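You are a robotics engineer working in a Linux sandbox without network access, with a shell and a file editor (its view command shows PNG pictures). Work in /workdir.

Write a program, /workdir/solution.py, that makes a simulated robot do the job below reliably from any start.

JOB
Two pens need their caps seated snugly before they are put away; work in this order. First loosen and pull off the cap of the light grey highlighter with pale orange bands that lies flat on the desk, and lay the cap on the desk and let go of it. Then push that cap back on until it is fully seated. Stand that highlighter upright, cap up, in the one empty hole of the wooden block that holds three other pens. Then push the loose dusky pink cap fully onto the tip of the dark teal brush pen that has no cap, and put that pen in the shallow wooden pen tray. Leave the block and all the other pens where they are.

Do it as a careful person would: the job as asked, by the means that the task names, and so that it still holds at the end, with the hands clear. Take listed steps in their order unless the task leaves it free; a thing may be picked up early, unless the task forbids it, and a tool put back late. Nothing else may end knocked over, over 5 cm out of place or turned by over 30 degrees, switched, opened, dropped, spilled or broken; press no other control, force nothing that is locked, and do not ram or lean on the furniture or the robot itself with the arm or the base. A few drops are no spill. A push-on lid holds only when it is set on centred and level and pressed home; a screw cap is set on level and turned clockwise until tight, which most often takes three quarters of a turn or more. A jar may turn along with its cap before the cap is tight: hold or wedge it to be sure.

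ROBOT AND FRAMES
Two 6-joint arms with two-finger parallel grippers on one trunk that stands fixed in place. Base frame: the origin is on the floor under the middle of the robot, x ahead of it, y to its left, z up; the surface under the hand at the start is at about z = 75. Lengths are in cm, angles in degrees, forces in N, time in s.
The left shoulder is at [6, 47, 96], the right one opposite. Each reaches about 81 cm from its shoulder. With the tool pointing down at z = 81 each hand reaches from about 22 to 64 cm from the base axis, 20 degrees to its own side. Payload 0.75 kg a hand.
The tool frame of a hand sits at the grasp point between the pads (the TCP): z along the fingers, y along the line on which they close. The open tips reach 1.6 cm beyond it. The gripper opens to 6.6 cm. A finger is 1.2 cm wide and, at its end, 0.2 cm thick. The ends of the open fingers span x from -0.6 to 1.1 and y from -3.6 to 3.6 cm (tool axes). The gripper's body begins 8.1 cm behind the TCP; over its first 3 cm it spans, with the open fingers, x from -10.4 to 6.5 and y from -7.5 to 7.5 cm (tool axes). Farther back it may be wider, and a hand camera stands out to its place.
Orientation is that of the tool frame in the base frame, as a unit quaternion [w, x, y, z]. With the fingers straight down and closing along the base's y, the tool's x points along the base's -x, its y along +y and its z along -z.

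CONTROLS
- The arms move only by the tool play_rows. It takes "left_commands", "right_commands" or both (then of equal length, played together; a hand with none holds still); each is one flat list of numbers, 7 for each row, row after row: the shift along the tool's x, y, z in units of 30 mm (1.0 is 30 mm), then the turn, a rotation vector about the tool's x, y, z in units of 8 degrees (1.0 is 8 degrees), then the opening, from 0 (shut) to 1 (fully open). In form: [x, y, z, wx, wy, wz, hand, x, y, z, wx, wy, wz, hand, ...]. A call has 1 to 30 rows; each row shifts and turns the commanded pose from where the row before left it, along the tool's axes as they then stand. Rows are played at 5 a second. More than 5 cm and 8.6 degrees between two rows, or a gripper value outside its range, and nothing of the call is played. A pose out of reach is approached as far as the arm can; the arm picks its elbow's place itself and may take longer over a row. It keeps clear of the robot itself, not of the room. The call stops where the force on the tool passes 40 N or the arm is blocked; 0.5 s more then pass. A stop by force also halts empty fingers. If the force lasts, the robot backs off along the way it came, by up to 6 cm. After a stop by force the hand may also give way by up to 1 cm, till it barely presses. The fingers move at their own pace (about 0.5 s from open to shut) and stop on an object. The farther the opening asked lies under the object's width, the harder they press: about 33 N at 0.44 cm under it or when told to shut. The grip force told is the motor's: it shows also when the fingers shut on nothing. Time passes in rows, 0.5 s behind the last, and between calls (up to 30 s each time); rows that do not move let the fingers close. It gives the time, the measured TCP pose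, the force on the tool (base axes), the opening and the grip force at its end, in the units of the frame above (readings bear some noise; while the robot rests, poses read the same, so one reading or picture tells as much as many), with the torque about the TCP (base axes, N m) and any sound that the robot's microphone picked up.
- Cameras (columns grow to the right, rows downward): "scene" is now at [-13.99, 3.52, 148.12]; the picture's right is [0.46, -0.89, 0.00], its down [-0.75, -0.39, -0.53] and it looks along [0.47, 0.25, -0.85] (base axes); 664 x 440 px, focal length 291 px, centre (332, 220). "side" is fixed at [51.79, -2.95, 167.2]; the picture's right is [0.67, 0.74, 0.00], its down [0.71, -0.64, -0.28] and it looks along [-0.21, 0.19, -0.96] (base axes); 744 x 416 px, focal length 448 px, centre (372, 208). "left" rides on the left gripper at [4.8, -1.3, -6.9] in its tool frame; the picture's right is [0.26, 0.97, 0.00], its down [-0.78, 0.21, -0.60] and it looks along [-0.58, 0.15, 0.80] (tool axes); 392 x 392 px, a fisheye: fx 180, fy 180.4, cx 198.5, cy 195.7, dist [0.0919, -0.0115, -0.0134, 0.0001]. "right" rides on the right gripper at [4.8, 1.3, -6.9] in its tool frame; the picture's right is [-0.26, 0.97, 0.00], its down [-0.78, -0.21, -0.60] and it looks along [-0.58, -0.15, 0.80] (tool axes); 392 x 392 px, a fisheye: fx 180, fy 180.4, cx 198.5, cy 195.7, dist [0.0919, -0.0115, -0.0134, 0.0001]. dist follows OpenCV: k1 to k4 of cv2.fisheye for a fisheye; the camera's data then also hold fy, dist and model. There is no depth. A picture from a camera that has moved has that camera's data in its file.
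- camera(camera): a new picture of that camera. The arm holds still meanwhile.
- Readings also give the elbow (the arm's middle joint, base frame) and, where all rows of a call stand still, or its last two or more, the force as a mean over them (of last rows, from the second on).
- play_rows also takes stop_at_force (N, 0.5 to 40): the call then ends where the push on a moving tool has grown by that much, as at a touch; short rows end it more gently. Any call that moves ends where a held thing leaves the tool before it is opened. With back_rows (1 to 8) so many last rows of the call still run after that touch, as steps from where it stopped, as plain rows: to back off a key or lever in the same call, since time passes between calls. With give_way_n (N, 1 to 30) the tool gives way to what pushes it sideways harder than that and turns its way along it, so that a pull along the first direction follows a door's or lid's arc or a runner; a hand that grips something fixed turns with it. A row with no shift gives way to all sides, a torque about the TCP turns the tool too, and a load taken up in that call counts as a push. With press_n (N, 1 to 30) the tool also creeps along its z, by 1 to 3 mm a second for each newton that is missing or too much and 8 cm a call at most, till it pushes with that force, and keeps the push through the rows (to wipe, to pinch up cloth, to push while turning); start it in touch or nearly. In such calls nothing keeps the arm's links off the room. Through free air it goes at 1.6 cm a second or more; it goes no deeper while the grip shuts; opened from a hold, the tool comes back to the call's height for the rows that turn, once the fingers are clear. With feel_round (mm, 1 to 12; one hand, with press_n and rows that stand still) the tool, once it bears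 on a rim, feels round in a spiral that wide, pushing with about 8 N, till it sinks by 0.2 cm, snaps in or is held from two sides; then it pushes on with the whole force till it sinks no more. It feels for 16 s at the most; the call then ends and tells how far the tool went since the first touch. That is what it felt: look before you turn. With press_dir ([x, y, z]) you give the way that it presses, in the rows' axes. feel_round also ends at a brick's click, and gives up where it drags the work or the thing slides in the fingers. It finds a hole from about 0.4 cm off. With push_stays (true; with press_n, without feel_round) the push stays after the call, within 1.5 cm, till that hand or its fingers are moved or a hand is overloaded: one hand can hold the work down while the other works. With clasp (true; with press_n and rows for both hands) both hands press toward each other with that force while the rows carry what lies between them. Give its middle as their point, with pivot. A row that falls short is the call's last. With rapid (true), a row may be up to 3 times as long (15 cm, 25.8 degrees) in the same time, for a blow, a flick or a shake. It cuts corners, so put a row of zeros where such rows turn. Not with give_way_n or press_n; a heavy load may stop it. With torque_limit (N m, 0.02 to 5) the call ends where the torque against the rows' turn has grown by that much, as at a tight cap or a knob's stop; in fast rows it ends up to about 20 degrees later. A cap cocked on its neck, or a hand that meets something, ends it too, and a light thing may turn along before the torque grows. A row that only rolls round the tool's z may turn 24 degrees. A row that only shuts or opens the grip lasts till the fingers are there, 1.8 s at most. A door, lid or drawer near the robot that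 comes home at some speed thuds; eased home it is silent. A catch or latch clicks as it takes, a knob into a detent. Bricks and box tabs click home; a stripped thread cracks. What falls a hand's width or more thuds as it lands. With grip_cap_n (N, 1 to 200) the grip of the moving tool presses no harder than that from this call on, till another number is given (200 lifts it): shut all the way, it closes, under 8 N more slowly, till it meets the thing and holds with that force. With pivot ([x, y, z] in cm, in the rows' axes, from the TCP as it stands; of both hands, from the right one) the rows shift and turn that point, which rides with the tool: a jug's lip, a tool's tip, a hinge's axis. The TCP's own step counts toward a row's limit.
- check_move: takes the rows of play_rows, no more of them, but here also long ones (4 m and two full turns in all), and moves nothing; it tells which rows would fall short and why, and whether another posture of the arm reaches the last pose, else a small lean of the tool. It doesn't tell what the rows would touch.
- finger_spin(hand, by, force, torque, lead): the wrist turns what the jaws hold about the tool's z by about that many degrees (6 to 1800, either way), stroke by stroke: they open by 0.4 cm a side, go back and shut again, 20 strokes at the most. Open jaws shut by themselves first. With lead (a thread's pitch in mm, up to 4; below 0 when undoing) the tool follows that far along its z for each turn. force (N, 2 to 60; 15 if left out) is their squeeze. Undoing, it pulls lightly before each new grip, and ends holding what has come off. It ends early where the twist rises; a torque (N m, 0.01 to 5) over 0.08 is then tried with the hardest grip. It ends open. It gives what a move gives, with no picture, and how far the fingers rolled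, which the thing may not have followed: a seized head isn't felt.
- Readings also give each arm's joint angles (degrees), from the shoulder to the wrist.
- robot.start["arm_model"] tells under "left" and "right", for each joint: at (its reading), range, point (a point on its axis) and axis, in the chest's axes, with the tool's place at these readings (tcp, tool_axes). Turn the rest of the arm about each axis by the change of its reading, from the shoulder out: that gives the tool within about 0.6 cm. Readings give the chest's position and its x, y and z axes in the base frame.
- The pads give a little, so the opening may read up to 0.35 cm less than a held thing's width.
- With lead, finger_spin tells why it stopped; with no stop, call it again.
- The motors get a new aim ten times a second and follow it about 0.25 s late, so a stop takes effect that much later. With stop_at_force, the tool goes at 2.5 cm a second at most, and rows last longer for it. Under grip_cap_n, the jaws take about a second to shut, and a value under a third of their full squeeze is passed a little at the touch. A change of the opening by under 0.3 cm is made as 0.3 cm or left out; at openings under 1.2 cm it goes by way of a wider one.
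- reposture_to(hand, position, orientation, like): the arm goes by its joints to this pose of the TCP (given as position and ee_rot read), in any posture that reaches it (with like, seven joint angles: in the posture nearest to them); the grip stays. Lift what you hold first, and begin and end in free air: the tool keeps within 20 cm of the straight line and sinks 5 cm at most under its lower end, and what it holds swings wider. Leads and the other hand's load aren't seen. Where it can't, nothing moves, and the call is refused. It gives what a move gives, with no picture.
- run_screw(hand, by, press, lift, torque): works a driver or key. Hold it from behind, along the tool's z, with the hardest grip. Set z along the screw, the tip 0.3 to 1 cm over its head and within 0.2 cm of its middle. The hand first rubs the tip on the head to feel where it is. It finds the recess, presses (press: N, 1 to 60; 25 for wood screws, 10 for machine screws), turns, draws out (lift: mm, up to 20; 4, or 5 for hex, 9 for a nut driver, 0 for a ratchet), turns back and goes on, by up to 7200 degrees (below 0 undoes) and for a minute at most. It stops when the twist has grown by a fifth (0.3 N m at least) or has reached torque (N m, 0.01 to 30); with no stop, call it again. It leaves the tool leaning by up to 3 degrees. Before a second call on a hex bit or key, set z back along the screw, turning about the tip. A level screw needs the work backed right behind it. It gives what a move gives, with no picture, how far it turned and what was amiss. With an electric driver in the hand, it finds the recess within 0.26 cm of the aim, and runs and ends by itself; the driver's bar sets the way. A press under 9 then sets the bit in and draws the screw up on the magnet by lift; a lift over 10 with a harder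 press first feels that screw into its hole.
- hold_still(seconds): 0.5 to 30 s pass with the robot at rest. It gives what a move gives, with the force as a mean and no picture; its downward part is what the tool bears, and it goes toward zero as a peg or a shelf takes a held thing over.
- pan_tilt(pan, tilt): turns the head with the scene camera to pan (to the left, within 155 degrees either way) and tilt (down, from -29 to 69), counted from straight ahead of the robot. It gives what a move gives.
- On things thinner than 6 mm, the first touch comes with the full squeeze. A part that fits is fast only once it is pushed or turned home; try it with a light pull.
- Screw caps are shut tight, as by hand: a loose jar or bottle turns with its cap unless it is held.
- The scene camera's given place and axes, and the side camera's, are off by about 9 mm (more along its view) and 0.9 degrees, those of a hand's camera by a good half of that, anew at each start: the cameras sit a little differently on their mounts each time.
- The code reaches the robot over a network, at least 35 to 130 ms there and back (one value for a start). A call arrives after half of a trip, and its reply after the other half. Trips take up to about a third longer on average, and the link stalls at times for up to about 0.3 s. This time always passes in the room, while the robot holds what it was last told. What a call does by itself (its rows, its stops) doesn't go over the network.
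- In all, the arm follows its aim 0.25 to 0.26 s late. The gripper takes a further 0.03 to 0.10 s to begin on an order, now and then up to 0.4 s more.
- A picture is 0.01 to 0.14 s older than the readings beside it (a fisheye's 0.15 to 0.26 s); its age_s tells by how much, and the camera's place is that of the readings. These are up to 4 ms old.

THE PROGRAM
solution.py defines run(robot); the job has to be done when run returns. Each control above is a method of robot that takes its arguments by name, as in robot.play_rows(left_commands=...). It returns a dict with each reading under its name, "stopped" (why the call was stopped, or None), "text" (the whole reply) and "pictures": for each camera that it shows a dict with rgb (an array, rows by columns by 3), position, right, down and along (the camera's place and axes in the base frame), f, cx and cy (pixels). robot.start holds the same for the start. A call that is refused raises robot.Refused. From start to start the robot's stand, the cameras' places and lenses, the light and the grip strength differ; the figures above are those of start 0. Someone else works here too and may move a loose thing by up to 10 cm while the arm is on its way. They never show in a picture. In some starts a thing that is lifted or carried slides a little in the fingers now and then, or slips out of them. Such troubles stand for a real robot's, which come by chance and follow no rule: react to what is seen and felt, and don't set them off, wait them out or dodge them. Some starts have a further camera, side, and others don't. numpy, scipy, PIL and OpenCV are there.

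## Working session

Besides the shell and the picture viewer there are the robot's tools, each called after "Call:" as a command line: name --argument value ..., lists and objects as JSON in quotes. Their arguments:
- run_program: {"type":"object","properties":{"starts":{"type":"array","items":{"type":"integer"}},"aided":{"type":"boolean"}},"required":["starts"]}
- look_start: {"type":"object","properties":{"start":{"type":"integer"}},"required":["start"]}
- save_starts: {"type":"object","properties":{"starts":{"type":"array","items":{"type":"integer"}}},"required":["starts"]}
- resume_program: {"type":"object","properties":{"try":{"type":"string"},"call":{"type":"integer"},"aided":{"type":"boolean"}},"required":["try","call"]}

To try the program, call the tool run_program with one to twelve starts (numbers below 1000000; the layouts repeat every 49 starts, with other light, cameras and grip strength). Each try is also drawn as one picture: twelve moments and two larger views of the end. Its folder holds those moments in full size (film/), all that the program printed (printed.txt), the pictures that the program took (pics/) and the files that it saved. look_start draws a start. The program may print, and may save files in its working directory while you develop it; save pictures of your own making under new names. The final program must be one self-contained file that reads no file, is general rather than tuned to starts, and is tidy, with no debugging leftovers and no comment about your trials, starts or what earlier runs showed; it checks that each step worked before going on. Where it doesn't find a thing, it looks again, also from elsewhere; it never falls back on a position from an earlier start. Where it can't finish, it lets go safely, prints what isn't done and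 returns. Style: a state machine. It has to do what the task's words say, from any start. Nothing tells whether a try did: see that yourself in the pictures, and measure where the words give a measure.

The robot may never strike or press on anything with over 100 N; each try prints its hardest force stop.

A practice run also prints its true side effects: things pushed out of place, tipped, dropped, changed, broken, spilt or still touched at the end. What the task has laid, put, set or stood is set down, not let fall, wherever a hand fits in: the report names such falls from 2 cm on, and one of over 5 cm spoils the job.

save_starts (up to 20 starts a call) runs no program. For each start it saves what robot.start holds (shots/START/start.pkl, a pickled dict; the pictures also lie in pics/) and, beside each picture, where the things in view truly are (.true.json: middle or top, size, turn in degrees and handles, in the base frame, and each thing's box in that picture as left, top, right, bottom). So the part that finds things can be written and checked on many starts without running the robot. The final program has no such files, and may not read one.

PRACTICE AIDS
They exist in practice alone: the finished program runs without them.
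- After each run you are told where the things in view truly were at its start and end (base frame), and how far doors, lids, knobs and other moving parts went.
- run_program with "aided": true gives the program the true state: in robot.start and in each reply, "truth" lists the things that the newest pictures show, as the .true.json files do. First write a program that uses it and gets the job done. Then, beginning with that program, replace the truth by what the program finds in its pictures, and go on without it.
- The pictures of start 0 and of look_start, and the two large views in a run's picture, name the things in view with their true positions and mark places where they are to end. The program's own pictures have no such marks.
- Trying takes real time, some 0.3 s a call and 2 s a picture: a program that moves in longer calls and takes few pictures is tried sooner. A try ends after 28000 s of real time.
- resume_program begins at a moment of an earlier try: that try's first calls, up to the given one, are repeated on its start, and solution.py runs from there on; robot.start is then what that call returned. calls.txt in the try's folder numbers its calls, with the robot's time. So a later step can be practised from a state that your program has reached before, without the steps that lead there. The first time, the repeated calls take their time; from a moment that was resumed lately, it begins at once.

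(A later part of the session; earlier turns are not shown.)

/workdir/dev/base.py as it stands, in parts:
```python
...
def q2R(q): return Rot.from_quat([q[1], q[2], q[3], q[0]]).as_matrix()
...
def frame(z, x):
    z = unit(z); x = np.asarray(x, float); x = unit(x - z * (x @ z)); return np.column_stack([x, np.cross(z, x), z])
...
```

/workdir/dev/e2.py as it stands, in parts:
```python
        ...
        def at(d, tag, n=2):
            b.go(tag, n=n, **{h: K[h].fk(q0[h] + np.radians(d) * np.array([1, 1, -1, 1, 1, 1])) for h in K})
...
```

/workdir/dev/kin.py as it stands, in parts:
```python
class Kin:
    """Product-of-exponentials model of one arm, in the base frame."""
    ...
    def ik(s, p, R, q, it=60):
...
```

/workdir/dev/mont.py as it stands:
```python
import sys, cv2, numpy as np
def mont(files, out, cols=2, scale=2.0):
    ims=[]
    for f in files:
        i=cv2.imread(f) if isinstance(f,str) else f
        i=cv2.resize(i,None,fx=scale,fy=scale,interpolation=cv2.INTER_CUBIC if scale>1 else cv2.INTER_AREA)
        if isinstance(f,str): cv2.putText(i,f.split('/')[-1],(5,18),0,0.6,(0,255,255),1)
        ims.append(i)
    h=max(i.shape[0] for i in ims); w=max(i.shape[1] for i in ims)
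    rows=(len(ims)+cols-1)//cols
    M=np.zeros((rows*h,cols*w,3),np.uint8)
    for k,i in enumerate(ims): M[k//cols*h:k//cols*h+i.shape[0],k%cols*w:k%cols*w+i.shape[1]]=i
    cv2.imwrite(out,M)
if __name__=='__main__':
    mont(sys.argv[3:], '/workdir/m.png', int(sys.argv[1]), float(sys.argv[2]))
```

```bash
cd /workdir/dev && python3 -c "import matplotlib; print(matplotlib.__version__)"; cat > an2.py <<'EOF'
exec(open('base.py').read()); exec(open('kin.py').read())
import sys
np.set_printoptions(precision=2, suppress=True, linewidth=200)
s=sys.argv[1]; h=sys.argv[2]
st=pickle.load(open(f'../shots/{s}/start.pkl','rb'))
log=pickle.load(open(f'../runs/004_start{s}/log.pkl','rb'))
K=Kin(st,h); q0=None
for tag,r,cmd in log:
    if 'time' not in r or tag=='g': continue
    q=np.radians(np.array(r[h+'_joint angles'])[K.keep])
    pm,Rm=np.array(r[h+'_position']),q2R(r[h+'_ee_rot'])
    qc,_=K.ik(*cmd[h],q)
    if q0 is None: q0=qc
    print(tag,r['time'],'%.1f'%np.degrees(qc-q0)[0],'q-cmd',np.degrees(q-qc)*[1,1,-1,1,1,1])
EOF
python3 an2.py 0 right
```

```text
a 2.2 0.0 q-cmd [ 0.29  1.23  0.92 -0.1   0.66  0.52]
tri 15.4 0.0 q-cmd [-0.01  0.83  0.52  0.    0.26  0.22]
tri 16.4 0.5 q-cmd [-0.11  0.33  0.02 -0.1  -0.24 -0.18]
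tri 17.4 1.0 q-cmd [-0.31 -0.17 -0.28  0.6  -0.24 -0.58]
tri 18.6 1.5 q-cmd [-0.21 -0.67 -0.08  0.2   0.26 -0.58]
tri 19.7 2.0 q-cmd [-0.31 -0.97 -0.48  0.4  -0.24 -0.38]
tri 20.7 2.5 q-cmd [-0.11 -1.07 -0.58  0.2  -0.24 -0.48]
tri 21.8 2.0 q-cmd [ 0.29 -0.57  0.12  0.2   0.26  0.02]
tri 22.8 1.5 q-cmd [ 0.19 -0.07  0.32  0.4   0.36  0.12]
tri 23.8 1.0 q-cmd [-0.11  0.43  0.32  0.6   0.36 -0.58]
tri 24.9 0.5 q-cmd [0.09 0.93 0.32 0.2  0.26 0.02]
tri 25.9 0.0 q-cmd [-0.21  0.93  0.22  0.7  -0.04 -0.68]
tri 26.9 -0.5 q-cmd [-0.11  0.83  0.32  1.1   0.46 -0.58]
tri 27.9 -1.0 q-cmd [ 0.09  0.83  0.12  0.7  -0.04 -0.18]
tri 28.9 -1.5 q-cmd [-0.01  0.93  0.42  0.8   0.36 -0.58]
tri 29.9 -2.0 q-cmd [-0.11  0.93  0.32  0.5   0.36 -0.48]
tri 31.1 -2.5 q-cmd [-0.11  0.83  0.52  0.9   0.56 -0.98]
tri 32.1 -2.0 q-cmd [-0.41  0.33 -0.18  0.8  -0.04 -1.08]
tri 33.1 -1.5 q-cmd [-0.41 -0.17 -0.58  0.3  -0.54 -0.58]
tri 34.1 -1.0 q-cmd [-0.41 -0.67 -0.78  0.6  -0.54 -0.88]
tri 35.1 -0.5 q-cmd [-0.21 -1.17 -0.48  0.3  -0.14 -0.58]
tri 36.1 0.0 q-cmd [-0.21 -0.97 -0.28  0.4   0.06 -0.78]
tri 37.2 0.5 q-cmd [-0.11 -0.97 -0.58  0.   -0.44  0.02]
tri 38.2 1.0 q-cmd [-0.21 -0.97 -0.28  0.1  -0.14 -0.28]
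tri 39.2 1.5 q-cmd [-0.21 -0.87 -0.28  0.1  -0.14 -0.38]
tri 40.2 2.0 q-cmd [-0.01 -0.97 -0.18  0.    0.16 -0.48]
tri 41.2 2.5 q-cmd [-0.01 -1.07 -0.38 -0.2   0.06 -0.08]
hold 46.9 2.5 q-cmd [ 0.09 -0.97 -0.18 -0.1   0.16 -0.08]
hold 52.5 2.5 q-cmd [ 0.09 -0.97 -0.08  0.    0.16 -0.08]
hold 58.1 2.5 q-cmd [ 0.09 -0.87 -0.08  0.    0.16 -0.08]
hold 63.7 2.5 q-cmd [ 0.09 -0.87 -0.08  0.    0.16 -0.08]
step 65.2 -2.5 q-cmd [0.49 0.93 0.42 0.3  0.56 0.32]
hold 66.9 -2.5 q-cmd [0.39 0.83 0.12 0.3  0.36 0.22]
hold 70.5 -2.5 q-cmd [0.29 0.73 0.02 0.3  0.26 0.22]
step 71.9 0.0 q-cmd [-0.11 -1.27 -0.88  0.2  -0.74 -0.28]
hold 73.5 0.0 q-cmd [-0.01 -1.17 -0.78  0.2  -0.64 -0.28]
hold 77.1 0.0 q-cmd [-0.01 -1.17 -0.68  0.2  -0.64 -0.28]
step 78.5 2.5 q-cmd [-0.11 -0.97 -0.68  0.2  -0.34 -0.38]
hold 80.2 2.5 q-cmd [-0.11 -0.97 -0.58  0.4  -0.34 -0.48]
hold 83.8 2.5 q-cmd [-0.11 -0.87 -0.48  0.4  -0.24 -0.48]
step 85.2 0.0 q-cmd [-0.01  0.73  0.12  0.8   0.06 -0.48]
hold 86.8 0.0 q-cmd [-0.11  0.63  0.02  0.8   0.06 -0.58]
hold 90.4 0.0 q-cmd [-0.11  0.53 -0.08  0.8  -0.04 -0.58]
step 92.1 -2.5 q-cmd [-0.11  0.83  0.32  0.7   0.26 -0.78]
hold 93.7 -2.5 q-cmd [-0.11  0.83  0.12  0.6   0.06 -0.68]
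hold 97.3 -2.5 q-cmd [-0.11  0.73  0.02  0.6   0.06 -0.68]
step 98.8 0.0 q-cmd [-0.31 -0.87 -0.38  0.5  -0.34 -0.78]
hold 100.4 0.0 q-cmd [-0.31 -0.87 -0.28  0.5  -0.24 -0.78]
hold 104.0 0.0 q-cmd [-0.21 -0.77 -0.08  0.5  -0.24 -0.78]Traceback (most recent call last):
  File "<string>", line 1, in <module>
    import matplotlib; print(matplotlib.__version__)
    ^^^^^^^^^^^^^^^^^
ModuleNotFoundError: No module named 'matplotlib'
```

```bash
cd /workdir/runs/004_start1/pics; ls | tr '\n' ' '; python3 /workdir/dev/mont.py 2 2 $(ls 0*_left.png | sed -n '2p;4p;5p;6p')
```

```text
000_left.json 000_left.png 000_right.json 000_right.png 000_scene.json 000_scene.png 000_side.json 000_side.png 003_left.json 003_left.png 004_right.json 004_right.png 007_left.json 007_left.png 008_right.json 008_right.png 010_left.json 010_left.png 011_right.json 011_right.png 013_left.json 013_left.png 014_right.json 014_right.png 017_left.json 017_left.png 018_right.json 018_right.png 
```

View /workdir/m.png

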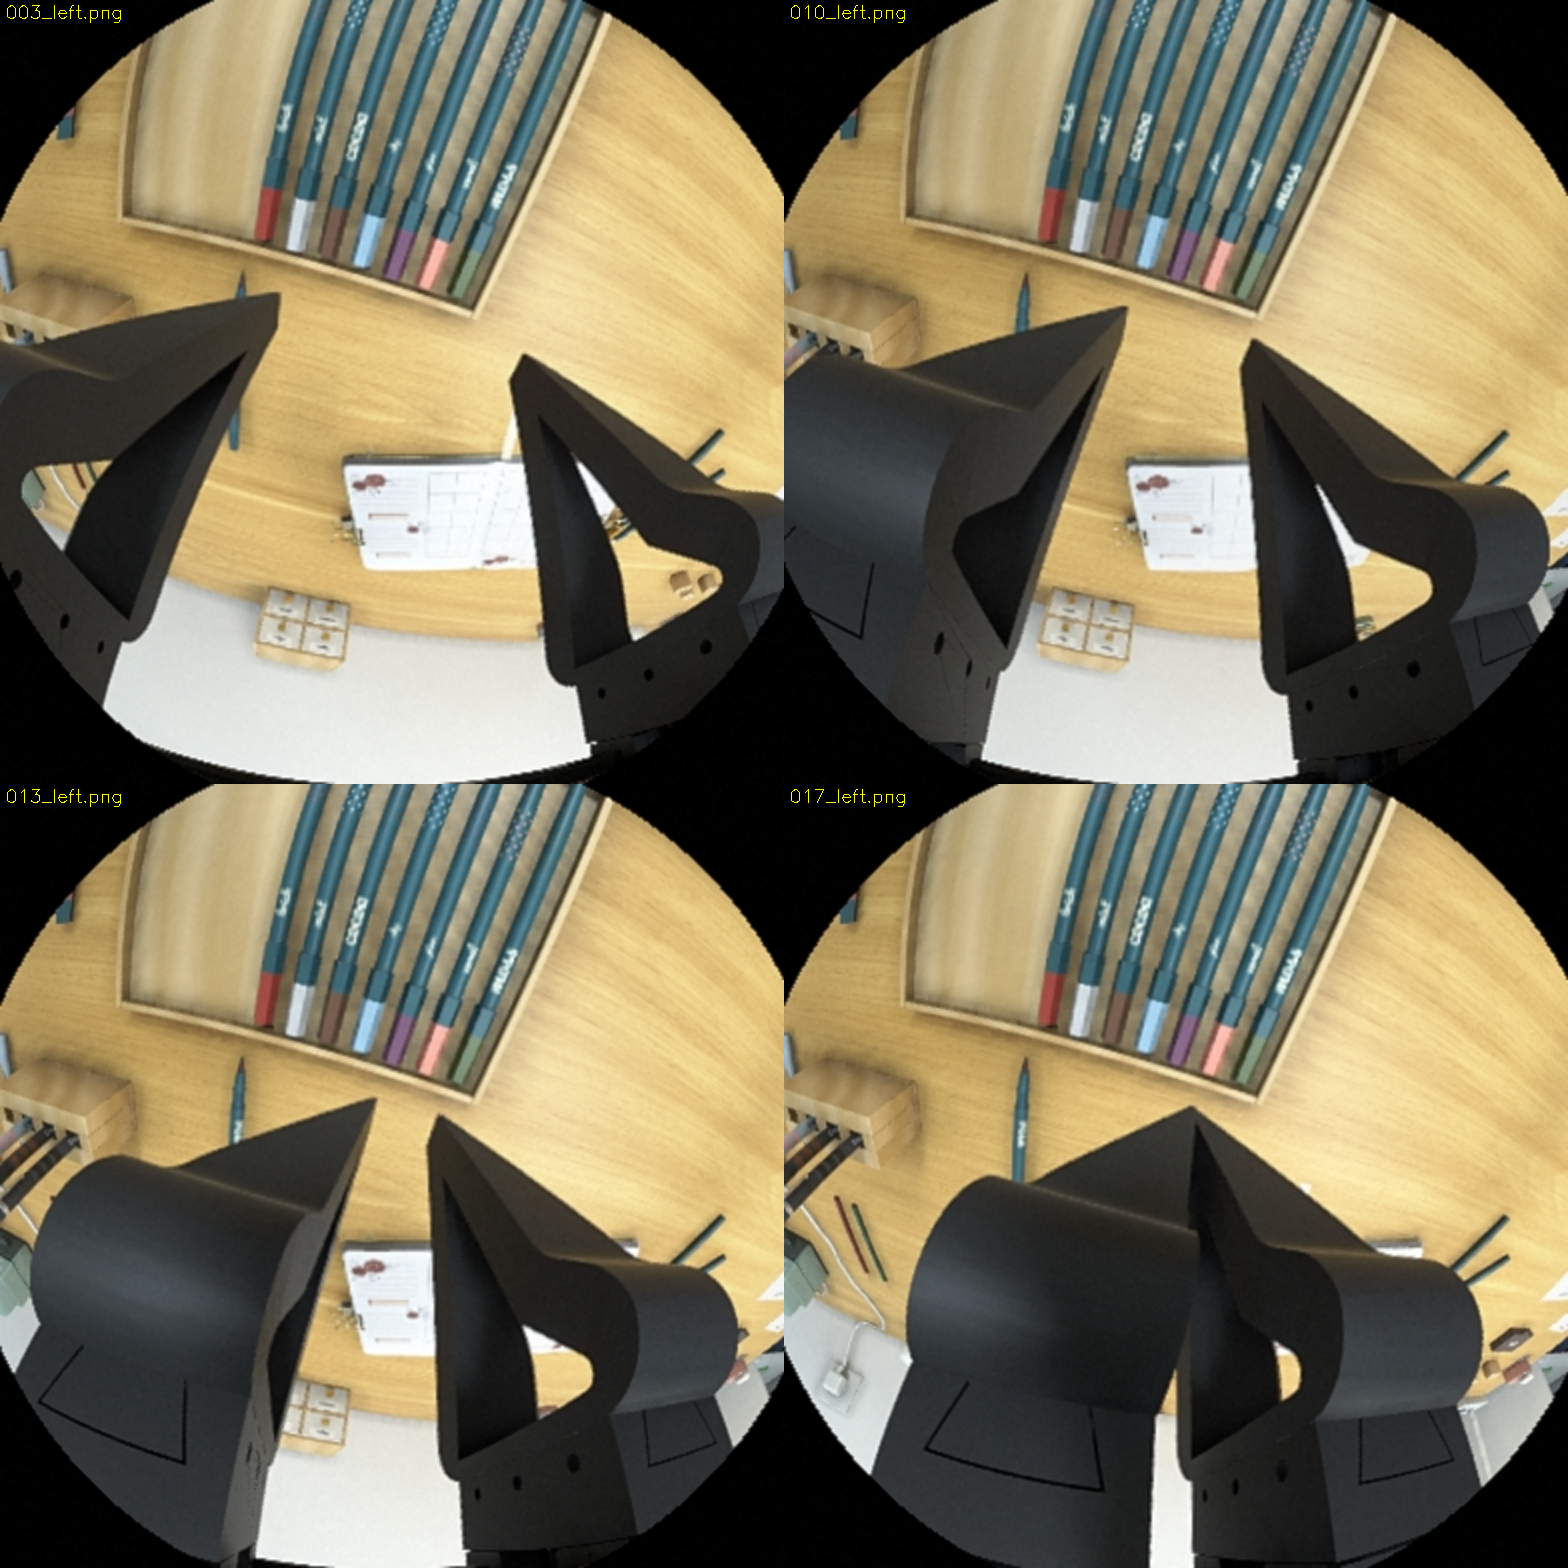

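```bash
cd /workdir/dev && cat > p_geom.py <<'EOF'
import numpy as np
import cv2
from scipy import ndimage
from scipy.optimize import least_squares
from scipy.spatial.transform import Rotation

SIDES = ("left", "right")
EX, EY, UP = np.eye(3)
rad = np.radians


def norm(v):
    return float(np.linalg.norm(v))


def unit(v):
    v = np.asarray(v, float)
    return v / (np.linalg.norm(v, axis=-1, keepdims=True) + 1e-12)


def across(v, axis):
    """The part of v that is square to the unit vector axis."""
    return v - axis * (v @ axis)


def heading(degrees):
    return np.array([np.cos(rad(degrees)), np.sin(rad(degrees)), 0.0])


def angle_between(a, b):
    return float(np.degrees(np.arccos(np.clip(unit(a) @ unit(b), -1, 1))))


def rotation(vector):
    return cv2.Rodrigues(np.asarray(vector, float))[0]


def rotation_vector(matrix):
    return Rotation.from_matrix(matrix).as_rotvec()


def turning(a, b):
    """The smallest rotation that takes direction a to direction b."""
    return rotation(unit(np.cross(a, b)) * rad(angle_between(a, b)))


class Pose:
    """A place p and an orientation R."""

    def __init__(self, p, R):
        self.p, self.R = np.array(p, float), np.array(R, float)

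    def __mul__(self, other):
        return Pose(self.point(other.p), self.R @ other.R)

    def inverse(self):
        return Pose(-self.R.T @ self.p, self.R.T)

    def point(self, local):
        return np.asarray(local, float) @ self.R.T + self.p

    def local(self, point):
        return (np.asarray(point, float) - self.p) @ self.R

    def shifted(self, by):
        return Pose(self.p + by, self.R)

    def turned(self, by, about):
        return Pose(about + by @ (self.p - about), by @ self.R)

    def towards(self, other, share):
        turn = rotation_vector(self.R.T @ other.R)
        return Pose(self.p + share * (other.p - self.p), self.R @ rotation(share * turn))

    def gap(self, other):
        """Distance in cm and in degrees."""
        return norm(other.p - self.p), np.degrees(norm(rotation_vector(self.R.T @ other.R)))


class Chain:
    """Kinematics of one arm, in the base frame."""

    WEIGHTS = np.array([1, 1, 1, 20, 20, 20.0])

    def __init__(self, start, side):
        model = start["arm_model"][side]
        chest = Pose(start["chest position"], np.array(start["chest axes"], float).T)
        self.used = [i for i, axis in enumerate(model["axis"]) if norm(axis) > 0.5]
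        self.at = rad(np.array(model["at"])[self.used])
        self.limits = rad(np.array(model["range"])[self.used])
        self.points = chest.point(np.array(model["point"])[self.used])
        self.axes = unit(np.array(model["axis"])[self.used] @ chest.R.T)
        axes = Rotation.from_matrix(np.array(model["tool_axes"]).T).as_matrix()
        self.tool = chest * Pose(model["tcp"], axes)

    def links(self, q):
        """The tool's pose, and a point on and the axis of every joint."""
        R, t, points, axes = np.eye(3), np.zeros(3), [], []
        for axis, point, turn in zip(self.axes, self.points, q - self.at):
            points.append(R @ point + t)
            axes.append(R @ axis)
            step = rotation(axis * turn)
            t, R = t + R @ (point - step @ point), R @ step
        return Pose(t, R) * self.tool, np.array(points), np.array(axes)

    def pose(self, q):
        return self.links(q)[0]

    def jacobian(self, q):
        pose, points, axes = self.links(q)
        return pose, np.vstack([np.cross(axes, pose.p - points).T, axes.T])

    def solve(self, goal, q):
        """Joint angles for a pose, iterated from q, and what is left of the error."""
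        q = np.array(q, float)
        for _ in range(40):
            pose, J = self.jacobian(q)
            error = np.r_[goal.p - pose.p, rotation_vector(goal.R @ pose.R.T)] * self.WEIGHTS
            if norm(error) < 1e-3:
                break
            J = J * self.WEIGHTS[:, None]
            step = np.linalg.solve(J.T @ J + np.eye(6) * min(4.0, error @ error + 1e-3), J.T @ error)
            q += step * min(1.0, 0.5 / np.abs(step).max())
        return q, norm(error)

    def posture(self, goal):
        """The elbow-up, wrist-down joint angles for a pose, or None where it is out of reach."""
        shoulder, wrist = self.points[1], goal.point(self.tool.local(self.points[4]))
        out, was = wrist - shoulder, self.points[4] - shoulder
        if norm(out) > norm(self.points[2] - shoulder) + norm(self.points[4] - self.points[2]):
            return None
        swing = np.arctan2(np.cross(was, out)[2], was[:2] @ out[:2]) * self.axes[0][2]
        q = np.array([self.at[0] + swing, rad(30), rad(70), 0.0, rad(60), 0.0])
        turn = self.pose(q).R.T @ goal.R
        q[5] = np.arctan2(turn[1, 0] - turn[0, 1], turn[0, 0] + turn[1, 1]) * np.sign(self.axes[5] @ self.tool.R[:, 2])
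        q, error = self.solve(goal, q)
        if q[4] < 0:
            q, error = self.solve(goal, q * [1, 1, 1, 1, -1, 1] + [0, 0, 0, np.pi, 0, np.pi])
        return (q + np.pi) % (2 * np.pi) - np.pi if error < 0.05 else None

    def margin(self, q):
        """Degrees left to the nearest joint limit, stretched elbow or straight wrist."""
        if q is None:
            return -90.0
        to_limits = min((q - self.limits[:, 0]).min(), (self.limits[:, 1] - q).min())
        return float(np.degrees(min(to_limits, q[2] - rad(22), q[4] - rad(15))))


def grasp_frame(axis, approach, lean):
    """Tool axes for holding a rod whose axis points to the camera's side, that end leading by lean degrees."""
    approach = unit(across(np.asarray(approach, float), axis))
    z = np.cos(rad(lean)) * approach + np.sin(rad(lean)) * axis
    x = np.cos(rad(lean)) * axis - np.sin(rad(lean)) * approach
    return np.column_stack([x, np.cross(z, x), z])
EOF
cat > an3.py <<'EOF'
exec(open('p_geom.py').read())
import pickle
np.set_printoptions(precision=0, suppress=True, linewidth=200)
st=pickle.load(open('../shots/0/start.pkl','rb'))
C={h:Chain(st,h) for h in SIDES}
Kq=np.array([43,200,200,10.4,37,10.4])
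def show(h,pose,u):
    q=C[h].posture(pose)
    if q is None: return 'none'
    _,J=C[h].jacobian(q); J[:3]/=100
    tau=J[:3].T@u*10
    return f'{np.degrees(q)} m{C[h].margin(q):.0f} defl{np.degrees(tau/Kq)}'
for az in (0,30,60,90,120,180):
  u=heading(az)
  for rR,rL in ((45,-45),(-45,45),(0,-80),(-80,0),(20,-60),(-60,20)):
    nR=rotation(u*rad(rR))@-UP; nL=rotation(u*rad(rL))@-UP
    c=np.array([35,0,86.])
    a=show('right',Pose(c-4*u,grasp_frame(u,nR,28)),u); b=show('left',Pose(c+3*u,grasp_frame(-u,nL,10)),u)
    if 'none' in a+b or 'm-' in a+b: continue
    print(az,rR,rL,'R',a,'L',b)
EOF
python3 an3.py
```

```text
0 0 -80 R [ 72.  36.  80. -31.  59. -93.] m34 defl[-6. -0. -0. -8. -0.  0.] L [ 38.  46.  94. 106.  65. -50.] m24 defl[-6. -0. -1.  7. -2.  0.]
0 20 -60 R [ 69.  28.  97. -38.  32. -77.] m17 defl[-6. -0. -0. -5.  1.  0.] L [ 40.  39.  91.  82.  50. -25.] m31 defl[-6. -0. -1.  3. -3.  0.]
30 45 -45 R [ 51.  24. 114. 101.  25. 122.] m10 defl[-3. -0. -1.  3. -1.  0.] L [ 49.  28. 103.  72.  19.  10.] m4 defl[-7. -0. -0. -1. -3.  0.]
30 0 -80 R [  67.   27.   97.  -28.   37. -124.] m22 defl[-3. -0. -1. -5. -2.  0.] L [ 47.  38. 115. 152.  56. -76.] m23 defl[-7. -0. -0.  9. -1.  0.]
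30 -80 0 R [  81.   65.   54.  -71.  105. -142.] m5 defl[-3. -0. -0. -6. -2.  0.] L [52. 48. 53. 10. 80. 80.] m22 defl[ -7.  -0.  -0. -11.  -1.   0.]
30 20 -60 R [  60.   23.  106.    5.   17. -150.] m2 defl[-3. -0. -1. -1. -2.  0.] L [ 48.  30. 111. 132.  28. -51.] m13 defl[-7. -0. -0.  4. -2.  0.]
60 -80 0 R [  81.   46.   95.  -90.   78. -125.] m24 defl[ 0. -0. -1. -8. -2.  0.] L [ 52.  40.  68.  10.  68. 109.] m30 defl[ -6.   0.   0. -10.   1.   0.]
60 20 -60 R [ 50.  26. 101.  42.  35. 143.] m20 defl[ 0. -0. -1.  3. -2.  0.] L [  62.   28.  115. -140.   28. -111.] m13 defl[-6.  0.  1.  5.  1.  0.]
60 -60 20 R [  78.   37.   98.  -80.   62. -125.] m33 defl[ 0. -0. -1. -7. -2.  0.] L [ 50.  59.  34.  16. 102. 113.] m11 defl[ -6.   0.   0. -10.   1.   0.]
90 45 -45 R [ 39.  48.  67.  50.  84. 126.] m22 defl[ 4. -0. -0.  8. -2.  0.] L [  70.   30.  100.  -65.   41. -156.] m19 defl[-4.  0.  1.  3.  3.  0.]
90 -45 45 R [  64.   24.  115. -108.   22. -119.] m7 defl[ 4. -0. -1. -3. -1.  0.] L [ 43.  63.  36.  39. 106. 140.] m7 defl[-4.  0.  0. -7.  2.  0.]
90 0 -80 R [ 49.  28.  95.  29.  39. 119.] m24 defl[ 4. -0. -1.  5. -1.  0.] L [  77.   42.  103. -104.   69. -122.] m28 defl[-4.  0.  1.  9.  2.  0.]
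90 -80 0 R [  71.   37.  118. -132.   63. -104.] m33 defl[ 4. -0. -1. -8. -1.  0.] L [ 54.  35.  77.   7.  59. 141.] m34 defl[-4.  0.  1. -6.  2.  0.]
90 20 -60 R [ 44.  35.  83.  39.  60. 119.] m35 defl[ 4. -0. -1.  7. -1.  0.] L [  74.   34.  103.  -87.   50. -136.] m35 defl[-4.  0.  1.  6.  2.  0.]
90 -60 20 R [  68.   28.  118. -124.   39. -106.] m24 defl[ 4. -0. -1. -6. -1.  0.] L [ 49.  45.  62.  22.  80. 135.] m25 defl[-4.  0.  1. -8.  2.  0.]
120 -45 45 R [ 50.  25. 112. 119.  16. -16.] m1 defl[ 6. -0. -0. -1.  3.  0.] L [ 42.  43.  76.  48.  73. 147.] m27 defl[-0.  0.  1. -6.  3.  0.]
120 0 -80 R [45. 38. 77. 31. 62. 90.] m32 defl[ 6. -0. -0.  9. -0.  0.] L [  80.   56.   72.  -76.   92. -139.] m14 defl[-0.  0.  1.  7.  2.  0.]
120 20 -60 R [ 43.  51.  53.  32.  88. 104.] m19 defl[ 6. -0. -0.  9. -1.  0.] L [  78.   47.   76.  -62.   79. -142.] m23 defl[-0.  0.  1.  6.  2.  0.]
120 -60 20 R [ 51.  28. 119. 161.  31. -64.] m14 defl[ 6. -0. -0. -5.  1.  0.] L [ 50.  35.  79.  25.  60. 161.] m14 defl[-0.  0.  1. -3.  3.  0.]
180 -80 0 R [ 35.  56.  72.  87.  79. -33.] m14 defl[ 6.  0.  1. -5.  2.  0.] L [  64.   40.   69.  -10.   67. -112.] m30 defl[6. 0. 0. 9. 1. 0.]
180 -60 20 R [ 37.  51.  69.  69.  73. -11.] m19 defl[ 6.  0.  1. -2.  3.  0.] L [  61.   30.   90.    1.   38. -118.] m23 defl[6. 0. 0. 6. 1. 0.]
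```

```bash
cd /workdir/dev && cat > p_arm.py <<'EOF'


STICTION = rad([0.12, 0.95, 0.35, 0.12, 0.2, 0.12])


class Trouble(Exception):
    """A step did not work out."""


class Arm:
    """One arm: what it reads, and what it was last told."""

    def __init__(self, start, side):
        self.side, self.chain = side, Chain(start, side)
        self.read(start)
        self.aim = self.q.copy()
        self.sag = np.zeros(6)
        self.opening = 1.0

    def read(self, reply):
        side = self.side
        w, x, y, z = reply[side + "_ee_rot"]
        self.pose = Pose(reply[side + "_position"], Rotation.from_quat([x, y, z, w]).as_matrix())
        self.q = self.chain.solve(self.pose, rad(np.array(reply[side + "_joint angles"])[self.chain.used]))[0]
        self.width = reply[side + "_gripper_width"]
        self.squeeze = reply[side + "_gripper_force"]
        self.force = np.array(reply[side + "_force"], float)

    def rows(self, aims):
        """Rows of play_rows that take the commanded pose through these joint angles."""
        rows, pose = [], self.chain.pose(self.aim)
        for q in aims:
            following = self.chain.pose(q)
            step = pose.inverse() * following
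            rows.append([*(step.p / 3.0), *(np.degrees(rotation_vector(step.R)) / 8.0), self.opening])
            pose = following
        return rows

    def line_to(self, goal):
        """Joint angles along the straight way to a pose."""
        far, turn = self.pose.gap(goal)
        count = int(max(far / 1.5, turn / 5.0)) + 1
        path = [self.q]
        for k in range(1, count + 1):
            q, error = self.chain.solve(self.pose.towards(goal, k / count), path[-1])
            if error > 0.1 or self.chain.margin(q) < -10:
                raise Trouble(f"the {self.side} arm cannot reach that far")
            path.append(q)
        return path

    def aims_along(self, path):
        """Commands that lead each joint by its stiction, so that it follows the path."""
        return [q + STICTION * np.clip((q - before) / rad(0.04), -1, 1) - self.sag for before, q in zip(path, path[1:])]


class Rig:
    """Moves the arms by their readings, making up for friction in the joints."""

    def __init__(self, robot):
        self.robot = robot
        self.left, self.right = self.arms = [Arm(robot.start, side) for side in SIDES]
        self.heard = ""

    def other(self, arm):
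        return self.right if arm is self.left else self.left

    def read(self, reply):
        for arm in self.arms:
            arm.read(reply)
        self.heard = reply["text"]
        return reply

    def play(self, aims, **options):
        """Plays lists of commanded joint angles, {arm: aims}. Tells whether they ran to the end."""
        count = max(len(path) for path in aims.values())
        aims = {arm: [arm.aim] + list(path) + [path[-1]] * (count - len(path)) for arm, path in aims.items()}
        fine = {arm: [] for arm in aims}
        for k in range(count):
            gaps = [arm.chain.pose(path[k]).gap(arm.chain.pose(path[k + 1])) for arm, path in aims.items()]
            parts = int(max(max(far / 3.0, turn / 7.0) for far, turn in gaps)) + 1
            for arm, path in aims.items():
                fine[arm] += list(np.linspace(path[k], path[k + 1], parts + 1)[1:])
        for first in range(0, len(next(iter(fine.values()))), 30):
            commands = {arm.side + "_commands": np.ravel(arm.rows(path[first:first + 30])).tolist()
                        for arm, path in fine.items()}
            reply = self.read(self.robot.play_rows(**commands, **options))
            for arm, path in fine.items():
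                arm.aim = arm.q - arm.sag if reply["stopped"] else path[first:first + 30][-1]
            if reply["stopped"]:
                return False
        return True

    def follow(self, paths, free=True):
        """Follows paths of joint angles, {arm: path}, and ends with the joints unloaded."""
        aims = {}
        for arm, path in paths.items():
            lead = arm.aims_along(path)
            aims[arm] = lead + [lead[-1], lead[-1], path[-1] - arm.sag]
        if not self.play(aims):
            raise Trouble("an arm was stopped on its way")
        for arm, path in paths.items():
            if free:
                arm.sag += 0.5 * np.clip(arm.q - path[-1], -STICTION - rad(0.3), STICTION + rad(0.3))

    def move(self, goals, within=0.3, tries=3, free=True):
        """Moves straight to poses, {arm: pose}, and corrects until they are read within so many cm."""
        for _ in range(tries):
            self.follow({arm: arm.line_to(goal) for arm, goal in goals.items()}, free)
            goals = {arm: goal for arm, goal in goals.items() if arm.pose.gap(goal)[0] > within}
            if not goals:
                break

    def grip(self, arm, width, **options):
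        arm.opening = float(np.clip(width / 6.6, 0, 1))
        self.play({arm: [arm.aim] * 4}, **options)
EOF
cat > dbg.py <<'EOF'


import pickle, time, traceback
np.set_printoptions(precision=2, suppress=True, linewidth=200)
LOG = open('log.txt', 'w')
def say(*a):
    print(*a, file=LOG, flush=True)
class Spy:
    def __init__(s, robot):
        s.r = robot; s.start = robot.start; s.Refused = robot.Refused; s.log = []; s.n = 0; s.last = robot.start; s.truth = {}
        s.upd(robot.start)
    def upd(s, rep):
        for t in rep.get('truth', []): s.truth[t['name']] = dict(t, call=s.n)
    def __getattr__(s, name):
        def call(**kw):
            rep = getattr(s.r, name)(**kw); s.n += 1
            if 'time' in rep: s.last = rep
            s.upd(rep)
            s.log.append((s.n, name, kw, rep))
            if rep.get('stopped') or 'sound' in rep.get('text', '') or 'hear' in rep.get('text', ''):
                say('  !!', s.n, name, rep.get('stopped'), [l for l in rep['text'].split('\n') if 'sound' in l or 'hear' in l])
            return rep
        return call
    def save(s):
        pickle.dump((s.start, s.log), open('log.pkl', 'wb'))
EOF
cat > e3.py <<'EOF'
def run(robot):
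    robot = Spy(robot); rig = Rig(robot); L, R = rig.arms
    def swing(goals):
        rig.follow({a: list(np.linspace(a.q, a.chain.posture(g), 12)) for a, g in goals.items()})
    def mv(goals, tag, within=.08, tries=5, **kw):
        for k in range(tries):
            rig.move(goals, tries=1, **kw)
            for a, g in goals.items(): say(robot.n, tag, a.side, 'err', a.pose.p - g.p, np.degrees(rotation_vector(a.pose.R @ g.R.T)), 'sag', np.degrees(a.sag), 'F', a.force)
            if all(a.pose.gap(g)[0] < within for a, g in goals.items()): break
    def cam(c):
        robot.camera(camera=c)
        for n in ('apricot highlighter', 'apricot highlighter cap', 'rose brush pen', 'rose pen cap'):
            t = robot.truth.get(n)
            if t and t['call'] == robot.n: say(robot.n, 'cam', c, n, t['centre'], t['yaw'], t['tilt'], t['foot_top_z'])
    def down(a, goal):
        while True:
            z = a.pose.p[2]
            g = Pose([goal.p[0], goal.p[1], max(z - .5, goal.p[2])], goal.R)
            mv({a: g}, 'down', tries=1, free=False)
            if z - a.pose.p[2] < .2: break
    try:
        hp = np.array(robot.truth['apricot highlighter']['centre']); bp = np.array(robot.truth['rose brush pen']['centre'])
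        gR = Pose([hp[0] - .3, hp[1], 76.7], grasp_frame(EX, -UP, 28)); gL = Pose([bp[0] - 2.5, bp[1], 76.6], grasp_frame(-EX, -UP, 0))
        swing({R: gR.shifted([-5, -3, 20]), L: gL.shifted([-5, 0, 20])})
        cam('left'); cam('right')
        mv({R: gR.shifted([0, 0, 8]), L: gL.shifted([0, 0, 8])}, 'above')
        cam('left'); cam('right')
        rig.grip(L, 4); rig.grip(R, 4)
        mv({R: gR.shifted([0, 0, 2.5]), L: gL.shifted([0, 0, 2.5])}, 'above')
        cam('left'); cam('right')
        for a, g in ((R, gR), (L, gL)):
            down(a, g.shifted([0, 0, -2])); cam(a.side)
            rig.grip(a, 0); say('width', a.width, a.squeeze); cam(a.side)
        mv({R: gR.shifted([0, 0, 4]), L: gL.shifted([0, 0, 4])}, 'lift', tries=1)
        cam('left'); cam('right')
        mv({R: gR.shifted([-5, -2, 17]), L: gL.shifted([-5, 0, 17])}, 'lift', tries=1)
        cam('left'); cam('right')
        u = heading(90); c = np.array([35, hp[1] + 3, 86.])
        for rR, rL in ((25, -60), (-55, 25), (45, -45)):
            nR = rotation(u * rad(rR)) @ -UP; nL = rotation(u * rad(rL)) @ -UP
            a, b = Pose(c - 8.5 * u - 1.3 * nR, grasp_frame(u, nR, 28)), Pose(c + 8.5 * u - 1.1 * nL, grasp_frame(-u, nL, 0))
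            swing({R: a.shifted(-6 * u + 4 * UP), L: b.shifted(6 * u + 4 * UP)})
            mv({R: a, L: b}, 'mate')
            cam('left'); cam('right'); cam('side')
            mv({R: a.shifted(-6 * u + 4 * UP), L: b.shifted(6 * u + 4 * UP)}, 'back', tries=1)
    except Exception:
        say(traceback.format_exc())
    finally:
        robot.save()
EOF
cat p_geom.py p_arm.py dbg.py e3.py > ../solution.py
```

```text
(no output)
```

Call:
run_program --starts '[2]' --aided true

```text
start 2: the program ran to its end; ended at 116 s after 74 calls; force stops 0; side effects: pen rose is still touched; picture: runs/005_start2/film.png
truly, at the start (base frame, cm): apricot highlighter middle [54.2, -8.0, 75.6], turned -90.0 degrees; marker stand's hole top [52.0, -0.9, 75.4], turned -90.0 degrees; rose brush pen middle [54.0, 18.0, 75.5], turned -90.0 degrees; pen tray top [33.0, 21.0, 75.5], turned -90.0 degrees; cocoa brush pen middle [32.6, 23.4, 76.0], turned -90.0 degrees; mist brush pen middle [32.7, 21.3, 76.0], turned -90.0 degrees; sky brush pen middle [32.5, 25.4, 76.0], turned -90.0 degrees; plum brush pen middle [32.7, 27.5, 76.0], turned -90.0 degrees; brick brush pen middle [32.5, 19.3, 76.0], turned -90.0 degrees; blush highlighter cap middle [51.9, 1.7, 87.2], turned 0.0 degrees; cocoa pen cap middle [40.1, 23.4, 76.1], turned -90.0 degrees; sky pen cap middle [40.0, 25.4, 76.1], turned -90.0 degrees; mist pen cap middle [40.2, 21.3, 76.1], turned -90.0 degrees; coral brush pen middle [32.6, 29.5, 76.0], turned -90.0 degrees; pen tray middle [33.0, 21.0, 75.8], turned -90.0 degrees; brick pen cap middle [40.0, 19.3, 76.1], turned -90.0 degrees
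truly, at the end (base frame, cm): apricot highlighter middle [54.2, -8.0, 75.6], turned -90.0 degrees; marker stand's hole top [52.0, -0.9, 75.4], turned -90.0 degrees; rose brush pen middle [34.3, 12.0, 89.5], turned 4.0 degrees; pen tray top [33.0, 21.0, 75.5], turned -90.0 degrees; rose pen cap middle [35.6, 2.0, 75.6], turned -90.0 degrees; brick brush pen middle [32.5, 19.3, 76.0], turned -90.0 degrees; eraser middle [25.0, -23.0, 75.6], turned -90.0 degrees; brick pen cap middle [40.0, 19.3, 76.1], turned -90.0 degrees; black fineliner cap middle [51.9, 6.9, 87.2], turned 0.0 degrees; mist brush pen middle [32.7, 21.3, 76.0], turned -90.0 degrees; pen tray middle [33.0, 21.0, 75.8], turned -90.0 degrees; sepia fineliner cap middle [51.9, 4.3, 87.2], turned 0.0 degrees; mist pen cap middle [40.2, 21.3, 76.1], turned -90.0 degrees; blush highlighter cap middle [51.9, 1.7, 87.2], turned 0.0 degrees; cocoa brush pen middle [32.6, 23.4, 76.0], turned -90.0 degrees; misspelt label middle [49.5, -19.0, 75.0], turned -66.0 degrees
truly, parts that move: label printer's power key slides from 0 (shut) to 2 (open) mm: -0 at the start, -0 to -0 on the way, -0 at the end; print key slides from 0 (shut) to 2 (open) mm: -0 at the start, -0 to -0 on the way, -0 at the end
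```

```bash
cd /workdir/runs/005_start2; cut -c1-190 log.txt | sed 's/sag.*F/F/' ; ls pics | grep png | tr '\n' ' '
```

```text
3 cam left apricot highlighter [54.2, -8.0, 75.6] -90.0 90 [75.0, 76.1]
3 cam left rose brush pen [54.0, 18.0, 75.5] -90.0 90 [75.0, 76.0]
4 cam right apricot highlighter [54.2, -8.0, 75.6] -90.0 90 [75.0, 76.1]
4 cam right rose brush pen [54.0, 18.0, 75.5] -90.0 90 [75.0, 76.0]
5 above right err [-0.01  0.02 -0.05] [ 0.14  0.23 -0.08] F [ 9.  10.3  2.5]
5 above left err [-0.08  0.08 -0.16] [ 0.34  0.46 -0.11] F [-17.6  11.3  -2.9]
6 above right err [-0.06  0.04 -0.09] [ 0.17  0.34 -0.19] F [-0.5  0.   0. ]
6 above left err [ 0.    0.03 -0.29] [0.11 0.11 0.  ] F [ 7.7 -4.4  0.1]
7 above right err [-0.08 -0.05 -0.2 ] [-0.22  0.23 -0.06] F [-7.3 -8.2 -0.4]
7 above left err [-0.05  0.   -0.27] [0.   0.23 0.11] F [ 6.3 -3.4  0.2]
8 above right err [-0.   -0.02 -0.13] [-0.14 -0.02  0.08] F [-2.6 -2.6 -2. ]
8 above left err [-0.08  0.02 -0.25] [ 0.    0.34 -0.11] F [ 2.9 -2.9 -1.8]
9 above right err [0.01 0.   0.05] [ 0.06 -0.02 -0.22] F [0.7 0.2 0.8]
9 above left err [-0.06  0.05 -0.32] [ 0.    0.11 -0.11] F [ 20.3 -12.2  -0.6]
10 cam left apricot highlighter [54.2, -8.0, 75.6] -90.0 90 [75.0, 76.1]
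10 cam left apricot highlighter cap [59.8, -7.9, 75.6] -90.0 90 [75.0, 76.1]
10 cam left rose brush pen [54.0, 18.0, 75.5] -90.0 90 [75.0, 76.0]
11 cam right apricot highlighter [54.2, -8.0, 75.6] -90.0 90 [75.0, 76.1]
11 cam right apricot highlighter cap [59.8, -7.9, 75.6] -90.0 90 [75.0, 76.1]
11 cam right rose brush pen [54.0, 18.0, 75.5] -90.0 90 [75.0, 76.0]
14 above right err [-0.09  0.08 -0.12] [-0.11  0.34 -0.03] F [5.6 5.7 0.1]
14 above left err [ 0.16 -0.06  0.51] [-0.11 -0.46  0.  ] F [ 0.6  0.1 -1.2]
15 above right err [-0.16 -0.14 -0.46] [-0.39  0.23  0.14] F [-7.2 -7.7 -1.8]
15 above left err [-0.06  0.07  0.17] [0.23 0.11 0.  ] F [-1.1  0.5  0.3]
16 above right err [-0.04  0.06 -0.17] [-0.03 -0.02  0.11] F [13.5 14.  -1.8]
16 above left err [ 0.14 -0.07  0.16] [-0.23 -0.57  0.11] F [ 1.6 -1.7  0.1]
17 above right err [-0.06  0.01 -0.19] [-0.17 -0.02  0.19] F [10.  10.1 -2.4]
17 above left err [-0.06  0.02  0.16] [0.   0.11 0.23] F [-12.    8.3   0.1]
18 above right err [-0.07 -0.03 -0.17] [-0.11  0.23 -0.03] F [ 8.2  8.5 -2.9]
18 above left err [ 0.04 -0.05  0.01] [-0.23 -0.11 -0.23] F [-7.6  5.1 -1.2]
19 cam left apricot highlighter [54.2, -8.0, 75.6] -90.0 90 [75.0, 76.1]
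19 cam left apricot highlighter cap [59.8, -7.9, 75.6] -90.0 90 [75.0, 76.1]
19 cam left rose brush pen [54.0, 18.0, 75.5] -90.0 90 [75.0, 76.0]
20 cam right apricot highlighter [54.2, -8.0, 75.6] -90.0 90 [75.0, 76.1]
20 cam right apricot highlighter cap [59.8, -7.9, 75.6] -90.0 90 [75.0, 76.1]
20 cam right rose brush pen [54.0, 18.0, 75.5] -90.0 90 [75.0, 76.0]
21 down right err [0.06 0.07 0.5 ] [ 0.22 -0.24  0.06] F [-1.9 -1.3 -0.6]
22 cam right apricot highlighter [54.2, -8.0, 75.6] -90.0 90 [75.0, 76.1]
22 cam right apricot highlighter cap [59.8, -7.9, 75.6] -90.0 90 [75.0, 76.1]
22 cam right rose brush pen [54.0, 18.0, 75.5] -90.0 90 [75.0, 76.0]
width 0.0 18.0
24 cam right apricot highlighter [54.2, -8.0, 75.6] -90.0 90 [75.0, 76.1]
24 cam right apricot highlighter cap [59.8, -7.9, 75.6] -90.0 90 [75.0, 76.1]
24 cam right rose brush pen [54.0, 18.0, 75.5] -90.0 90 [75.0, 76.0]
25 down left err [ 0.01  0.   -0.07] [ 0.11 -0.11 -0.11] F [ 3.5 -2.3 -0.5]
26 down left err [-0.09  0.01 -0.12] [ 0.11  0.34 -0.11] F [ 6.1 -2.7  0.5]
27 down left err [-0.02  0.    0.  ] [ 0.    0.   -0.11] F [-0.3  0.8  0.2]
28 down left err [-0.02  0.   -0.15] [ 0.11  0.11 -0.11] F [-0.2  0.5 -0.6]
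29 down left err [ 0.   -0.02  0.24] [-0.11 -0.11 -0.11] F [ 0.9 -0.6  3.8]
30 down left err [ 0.01 -0.02  0.5 ] [ 0.11 -0.23  0.23] F [-4.2  3.5  4.8]
31 cam left apricot highlighter [54.2, -8.0, 75.6] -90.0 90 [75.0, 76.1]
31 cam left apricot highlighter cap [59.8, -7.9, 75.6] -90.0 90 [75.0, 76.1]
31 cam left rose brush pen [54.0, 18.0, 75.5] -90.0 90 [75.0, 76.0]
width 0.9 22.9
33 cam left apricot highlighter [54.2, -8.0, 75.6] -90.0 90 [75.0, 76.1]
33 cam left apricot highlighter cap [59.8, -7.9, 75.6] -90.0 90 [75.0, 76.1]
33 cam left rose brush pen [54.1, 17.7, 75.5] -88.0 90 [75.0, 76.0]
34 lift right err [-0.02 -0.09 -0.34] [-0.31  0.34 -0.19] F [ 9.2  9.5 -4.3]
34 lift left err [-0.22  0.1  -0.79] [ 0.46  0.57 -0.11] F [10.4 -6.7 -4.1]
35 cam left apricot highlighter [54.2, -8.0, 75.6] -90.0 90 [75.0, 76.1]
35 cam left apricot highlighter cap [59.8, -7.9, 75.6] -90.0 90 [75.0, 76.1]
35 cam left rose brush pen [53.8, 17.9, 78.8] -88.0 89 [78.2, 79.4]
36 cam right apricot highlighter [54.2, -8.0, 75.6] -90.0 90 [75.0, 76.1]
36 cam right apricot highlighter cap [59.8, -7.9, 75.6] -90.0 90 [75.0, 76.1]
36 cam right rose brush pen [53.8, 17.9, 78.8] -88.0 89 [78.2, 79.4]
37 lift right err [ 0.15 -0.14  0.18] [ 0.17 -0.24 -0.19] F [13.5 15.2  2.6]
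37 lift left err [0.11 0.01 0.07] [ 0.   -0.11  0.  ] F [ 3.2 -2.6 -0.8]
38 cam left apricot highlighter [54.2, -8.0, 75.6] -90.0 90 [75.0, 76.1]
38 cam left rose brush pen [49.0, 17.7, 92.7] -88.0 90 [92.2, 93.2]
39 cam right apricot highlighter [54.2, -8.0, 75.6] -90.0 90 [75.0, 76.1]
39 cam right rose brush pen [49.0, 17.7, 92.7] -88.0 90 [92.2, 93.2]
42 mate right err [-0.06 -0.16  0.25] [-0.05 -0.04 -0.17] F [-6.8 -4.7 -3.2]
42 mate left err [0.04 0.12 0.21] [ 0.14 -0.09  0.08] F [-0.1  6.8 -0.4]
43 mate right err [-0.02 -0.05  0.13] [ 0.06 -0.16 -0.05] F [-3.6 -4.2 -1.4]
43 mate left err [ 0.01 -0.02  0.01] [ 0.04  0.09 -0.07] F [-0.2  2.7  0. ]
44 mate right err [-0.02 -0.02  0.09] [-0.    0.07  0.02] F [-2.5 -1.8 -1.2]
44 mate left err [ 0.01 -0.01  0.01] [-0.15 -0.02  0.1 ] F [-0.1  3.2 -0.1]
45 mate right err [-0.04 -0.08 -0.04] [-0.05 -0.04  0.18] F [-1.8 -1.3 -1.7]
45 mate left err [ 0.   -0.01  0.02] [-0.15 -0.02  0.1 ] F [ 0.3  1.8 -0.6]
46 mate right err [-0.06  0.02  0.03] [0.08 0.18 0.29] F [-5.6 -3.7 -1.5]
46 mate left err [ 0.02 -0.03  0.04] [ 0.08 -0.09 -0.14] F [ 0.  -6.1 -1.5]
47 cam left apricot highlighter [54.2, -8.0, 75.6] -90.0 90 [75.0, 76.1]
47 cam left rose brush pen [34.5, 6.5, 85.3] 4.0 88 [84.3, 86.3]
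47 cam left rose pen cap [35.6, 2.0, 75.6] -90.0 91 [75.0, 76.2]
48 cam right apricot highlighter [54.2, -8.0, 75.6] -90.0 90 [75.0, 76.1]
48 cam right rose brush pen [34.5, 6.5, 85.3] 4.0 88 [84.3, 86.3]
48 cam right rose pen cap [35.6, 2.0, 75.6] -90.0 91 [75.0, 76.2]
49 cam side apricot highlighter [54.2, -8.0, 75.6] -90.0 90 [75.0, 76.1]
49 cam side rose brush pen [34.5, 6.5, 85.3] 4.0 88 [84.3, 86.3]
49 cam side rose pen cap [35.6, 2.0, 75.6] -90.0 91 [75.0, 76.2]
50 back right err [ 0.09  0.07 -0.11] [0.19 0.06 0.06] F [ 5.6  2.5 -1.1]
50 back left err [-0.12  0.09 -0.11] [0.07 0.2  0.04] F [-0.5 -1.7 -2. ]
54 mate right err [-0.11 -0.02 -0.07] [-0.2   0.39  0.18] F [ 0.7 -2.4  0. ]
54 mate left err [ 0.02  0.   -0.06] [ 0.06 -0.09 -0.1 ] F [-19.   20.2  -3.3]
55 mate right err [-0.04  0.04 -0.08] [0.13 0.11 0.19] F [-0.4 -0.9 -4.9]
55 mate left err [ 0.02 -0.05  0.02] [ 0.1  -0.09  0.06] F [-7.3  7.  -1.3]
56 mate right err [-0.11  0.14  0.05] [-0.03  0.28  0.62] F [-1.2 -1.6 -1.5]
56 mate left err [ 0.08 -0.05 -0.18] [-0.22 -0.25  0.13] F [ 4.1 -4.4 -0.4]
57 mate right err [-0.12  0.13 -0.03] [-0.16  0.02  0.4 ] F [-2.5  0.1 -2.5]
57 mate left err [ 0.05  0.01 -0.07] [0.19 0.16 0.12] F [-1.8  2.7 -1.3]
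58 mate right err [0.01 0.03 0.01] [ 0.35  0.12 -0.07] F [ 2.6  0.5 -0.8]
58 mate left err [-0.    0.03 -0.5 ] [0.21 0.15 0.2 ] F [ 3.5 -3.9 -1.9]
59 cam left apricot highlighter [54.2, -8.0, 75.6] -90.0 90 [75.0, 76.1]
59 cam left rose brush pen [34.6, 5.6, 85.7] 1.0 87 [84.6, 86.8]
59 cam left rose pen cap [35.6, 2.0, 75.6] -90.0 91 [75.0, 76.2]
60 cam right apricot highlighter [54.2, -8.0, 75.6] -90.0 90 [75.0, 76.1]
60 cam right rose brush pen [34.6, 5.6, 85.7] 1.0 87 [84.6, 86.8]
60 cam right rose pen cap [35.6, 2.0, 75.6] -90.0 91 [75.0, 76.2]
61 cam side apricot highlighter [54.2, -8.0, 75.6] -90.0 90 [75.0, 76.1]
61 cam side rose brush pen [34.6, 5.6, 85.7] 1.0 87 [84.6, 86.8]
61 cam side rose pen cap [35.6, 2.0, 75.6] -90.0 91 [75.0, 76.2]
62 back right err [0.05 0.15 0.3 ] [ 0.89  0.09 -0.16] F [4.6 1.9 1.5]
62 back left err [-0.08 -0.09 -0.09] [-0.16  0.16  0.04] F [ 1.6 -1.9 -3.6]
66 mate right err [-0.14  0.08 -0.1 ] [0.5  0.72 0.15] F [-0.7 -0.5 -1. ]
66 mate left err [-0.11  0.21  0.08] [ 0.09 -0.08  0.21] F [-3.1  8.4 -1.7]
67 mate right err [-0.03  0.06 -0.26] [0.24 0.38 0.08] F [ 4.6  2.4 -4. ]
67 mate left err [-0.02  0.09  0.02] [-0.   -0.08  0.  ] F [-2.9 11.2 -1.9]
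68 mate right err [-0.05 -0.01 -0.28] [-0.11  0.4  -0.13] F [ 0.8  1.6 -4.9]
68 mate left err [0.02 0.01 0.03] [-0.07 -0.15 -0.03] F [-2.3  9.9 -1.6]
69 mate right err [-0.05 -0.01  0.09] [0.08 0.25 0.11] F [-0.3 -0.3 -1.7]
69 mate left err [-0.01 -0.04  0.04] [ 0.06  0.28 -0.15] F [-1.7  2.8 -1.4]
70 mate right err [-0.06 -0.03  0.08] [-0.05  0.17  0.06] F [ 0.4 -0.8 -1.4]
70 mate left err [0.02 0.   0.06] [0.01 0.21 0.18] F [-1.6  1.9 -1. ]
71 cam left apricot highlighter [54.2, -8.0, 75.6] -90.0 90 [75.0, 76.1]
71 cam left rose brush pen [34.4, 6.2, 85.5] 4.0 87 [84.4, 86.6]
71 cam left rose pen cap [35.6, 2.0, 75.6] -90.0 91 [75.0, 76.2]
72 cam right apricot highlighter [54.2, -8.0, 75.6] -90.0 90 [75.0, 76.1]
72 cam right rose brush pen [34.4, 6.2, 85.5] 4.0 87 [84.4, 86.6]
72 cam right rose pen cap [35.6, 2.0, 75.6] -90.0 91 [75.0, 76.2]
73 cam side apricot highlighter [54.2, -8.0, 75.6] -90.0 90 [75.0, 76.1]
73 cam side rose brush pen [34.4, 6.2, 85.5] 4.0 87 [84.4, 86.6]
73 cam side rose pen cap [35.6, 2.0, 75.6] -90.0 91 [75.0, 76.2]
74 back right err [-0.03  0.09  0.07] [0.22 0.04 0.09] F [ 3.8  2.  -2.5]
74 back left err [-0.01 -0.19  0.05] [-0.22 -0.   -0.09] F [ 1.2 -1.5 -2.7]
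000_left.png 000_right.png 000_scene.png 000_side.png 004_left.png 005_right.png 012_left.png 013_right.png 023_left.png 024_right.png 027_right.png 029_right.png 037_left.png 040_left.png 042_left.png 043_right.png 046_left.png 047_right.png 058_left.png 059_right.png 060_side.png 073_left.png 074_right.png 075_side.png 089_left.png 090_right.png 091_side.png 
```

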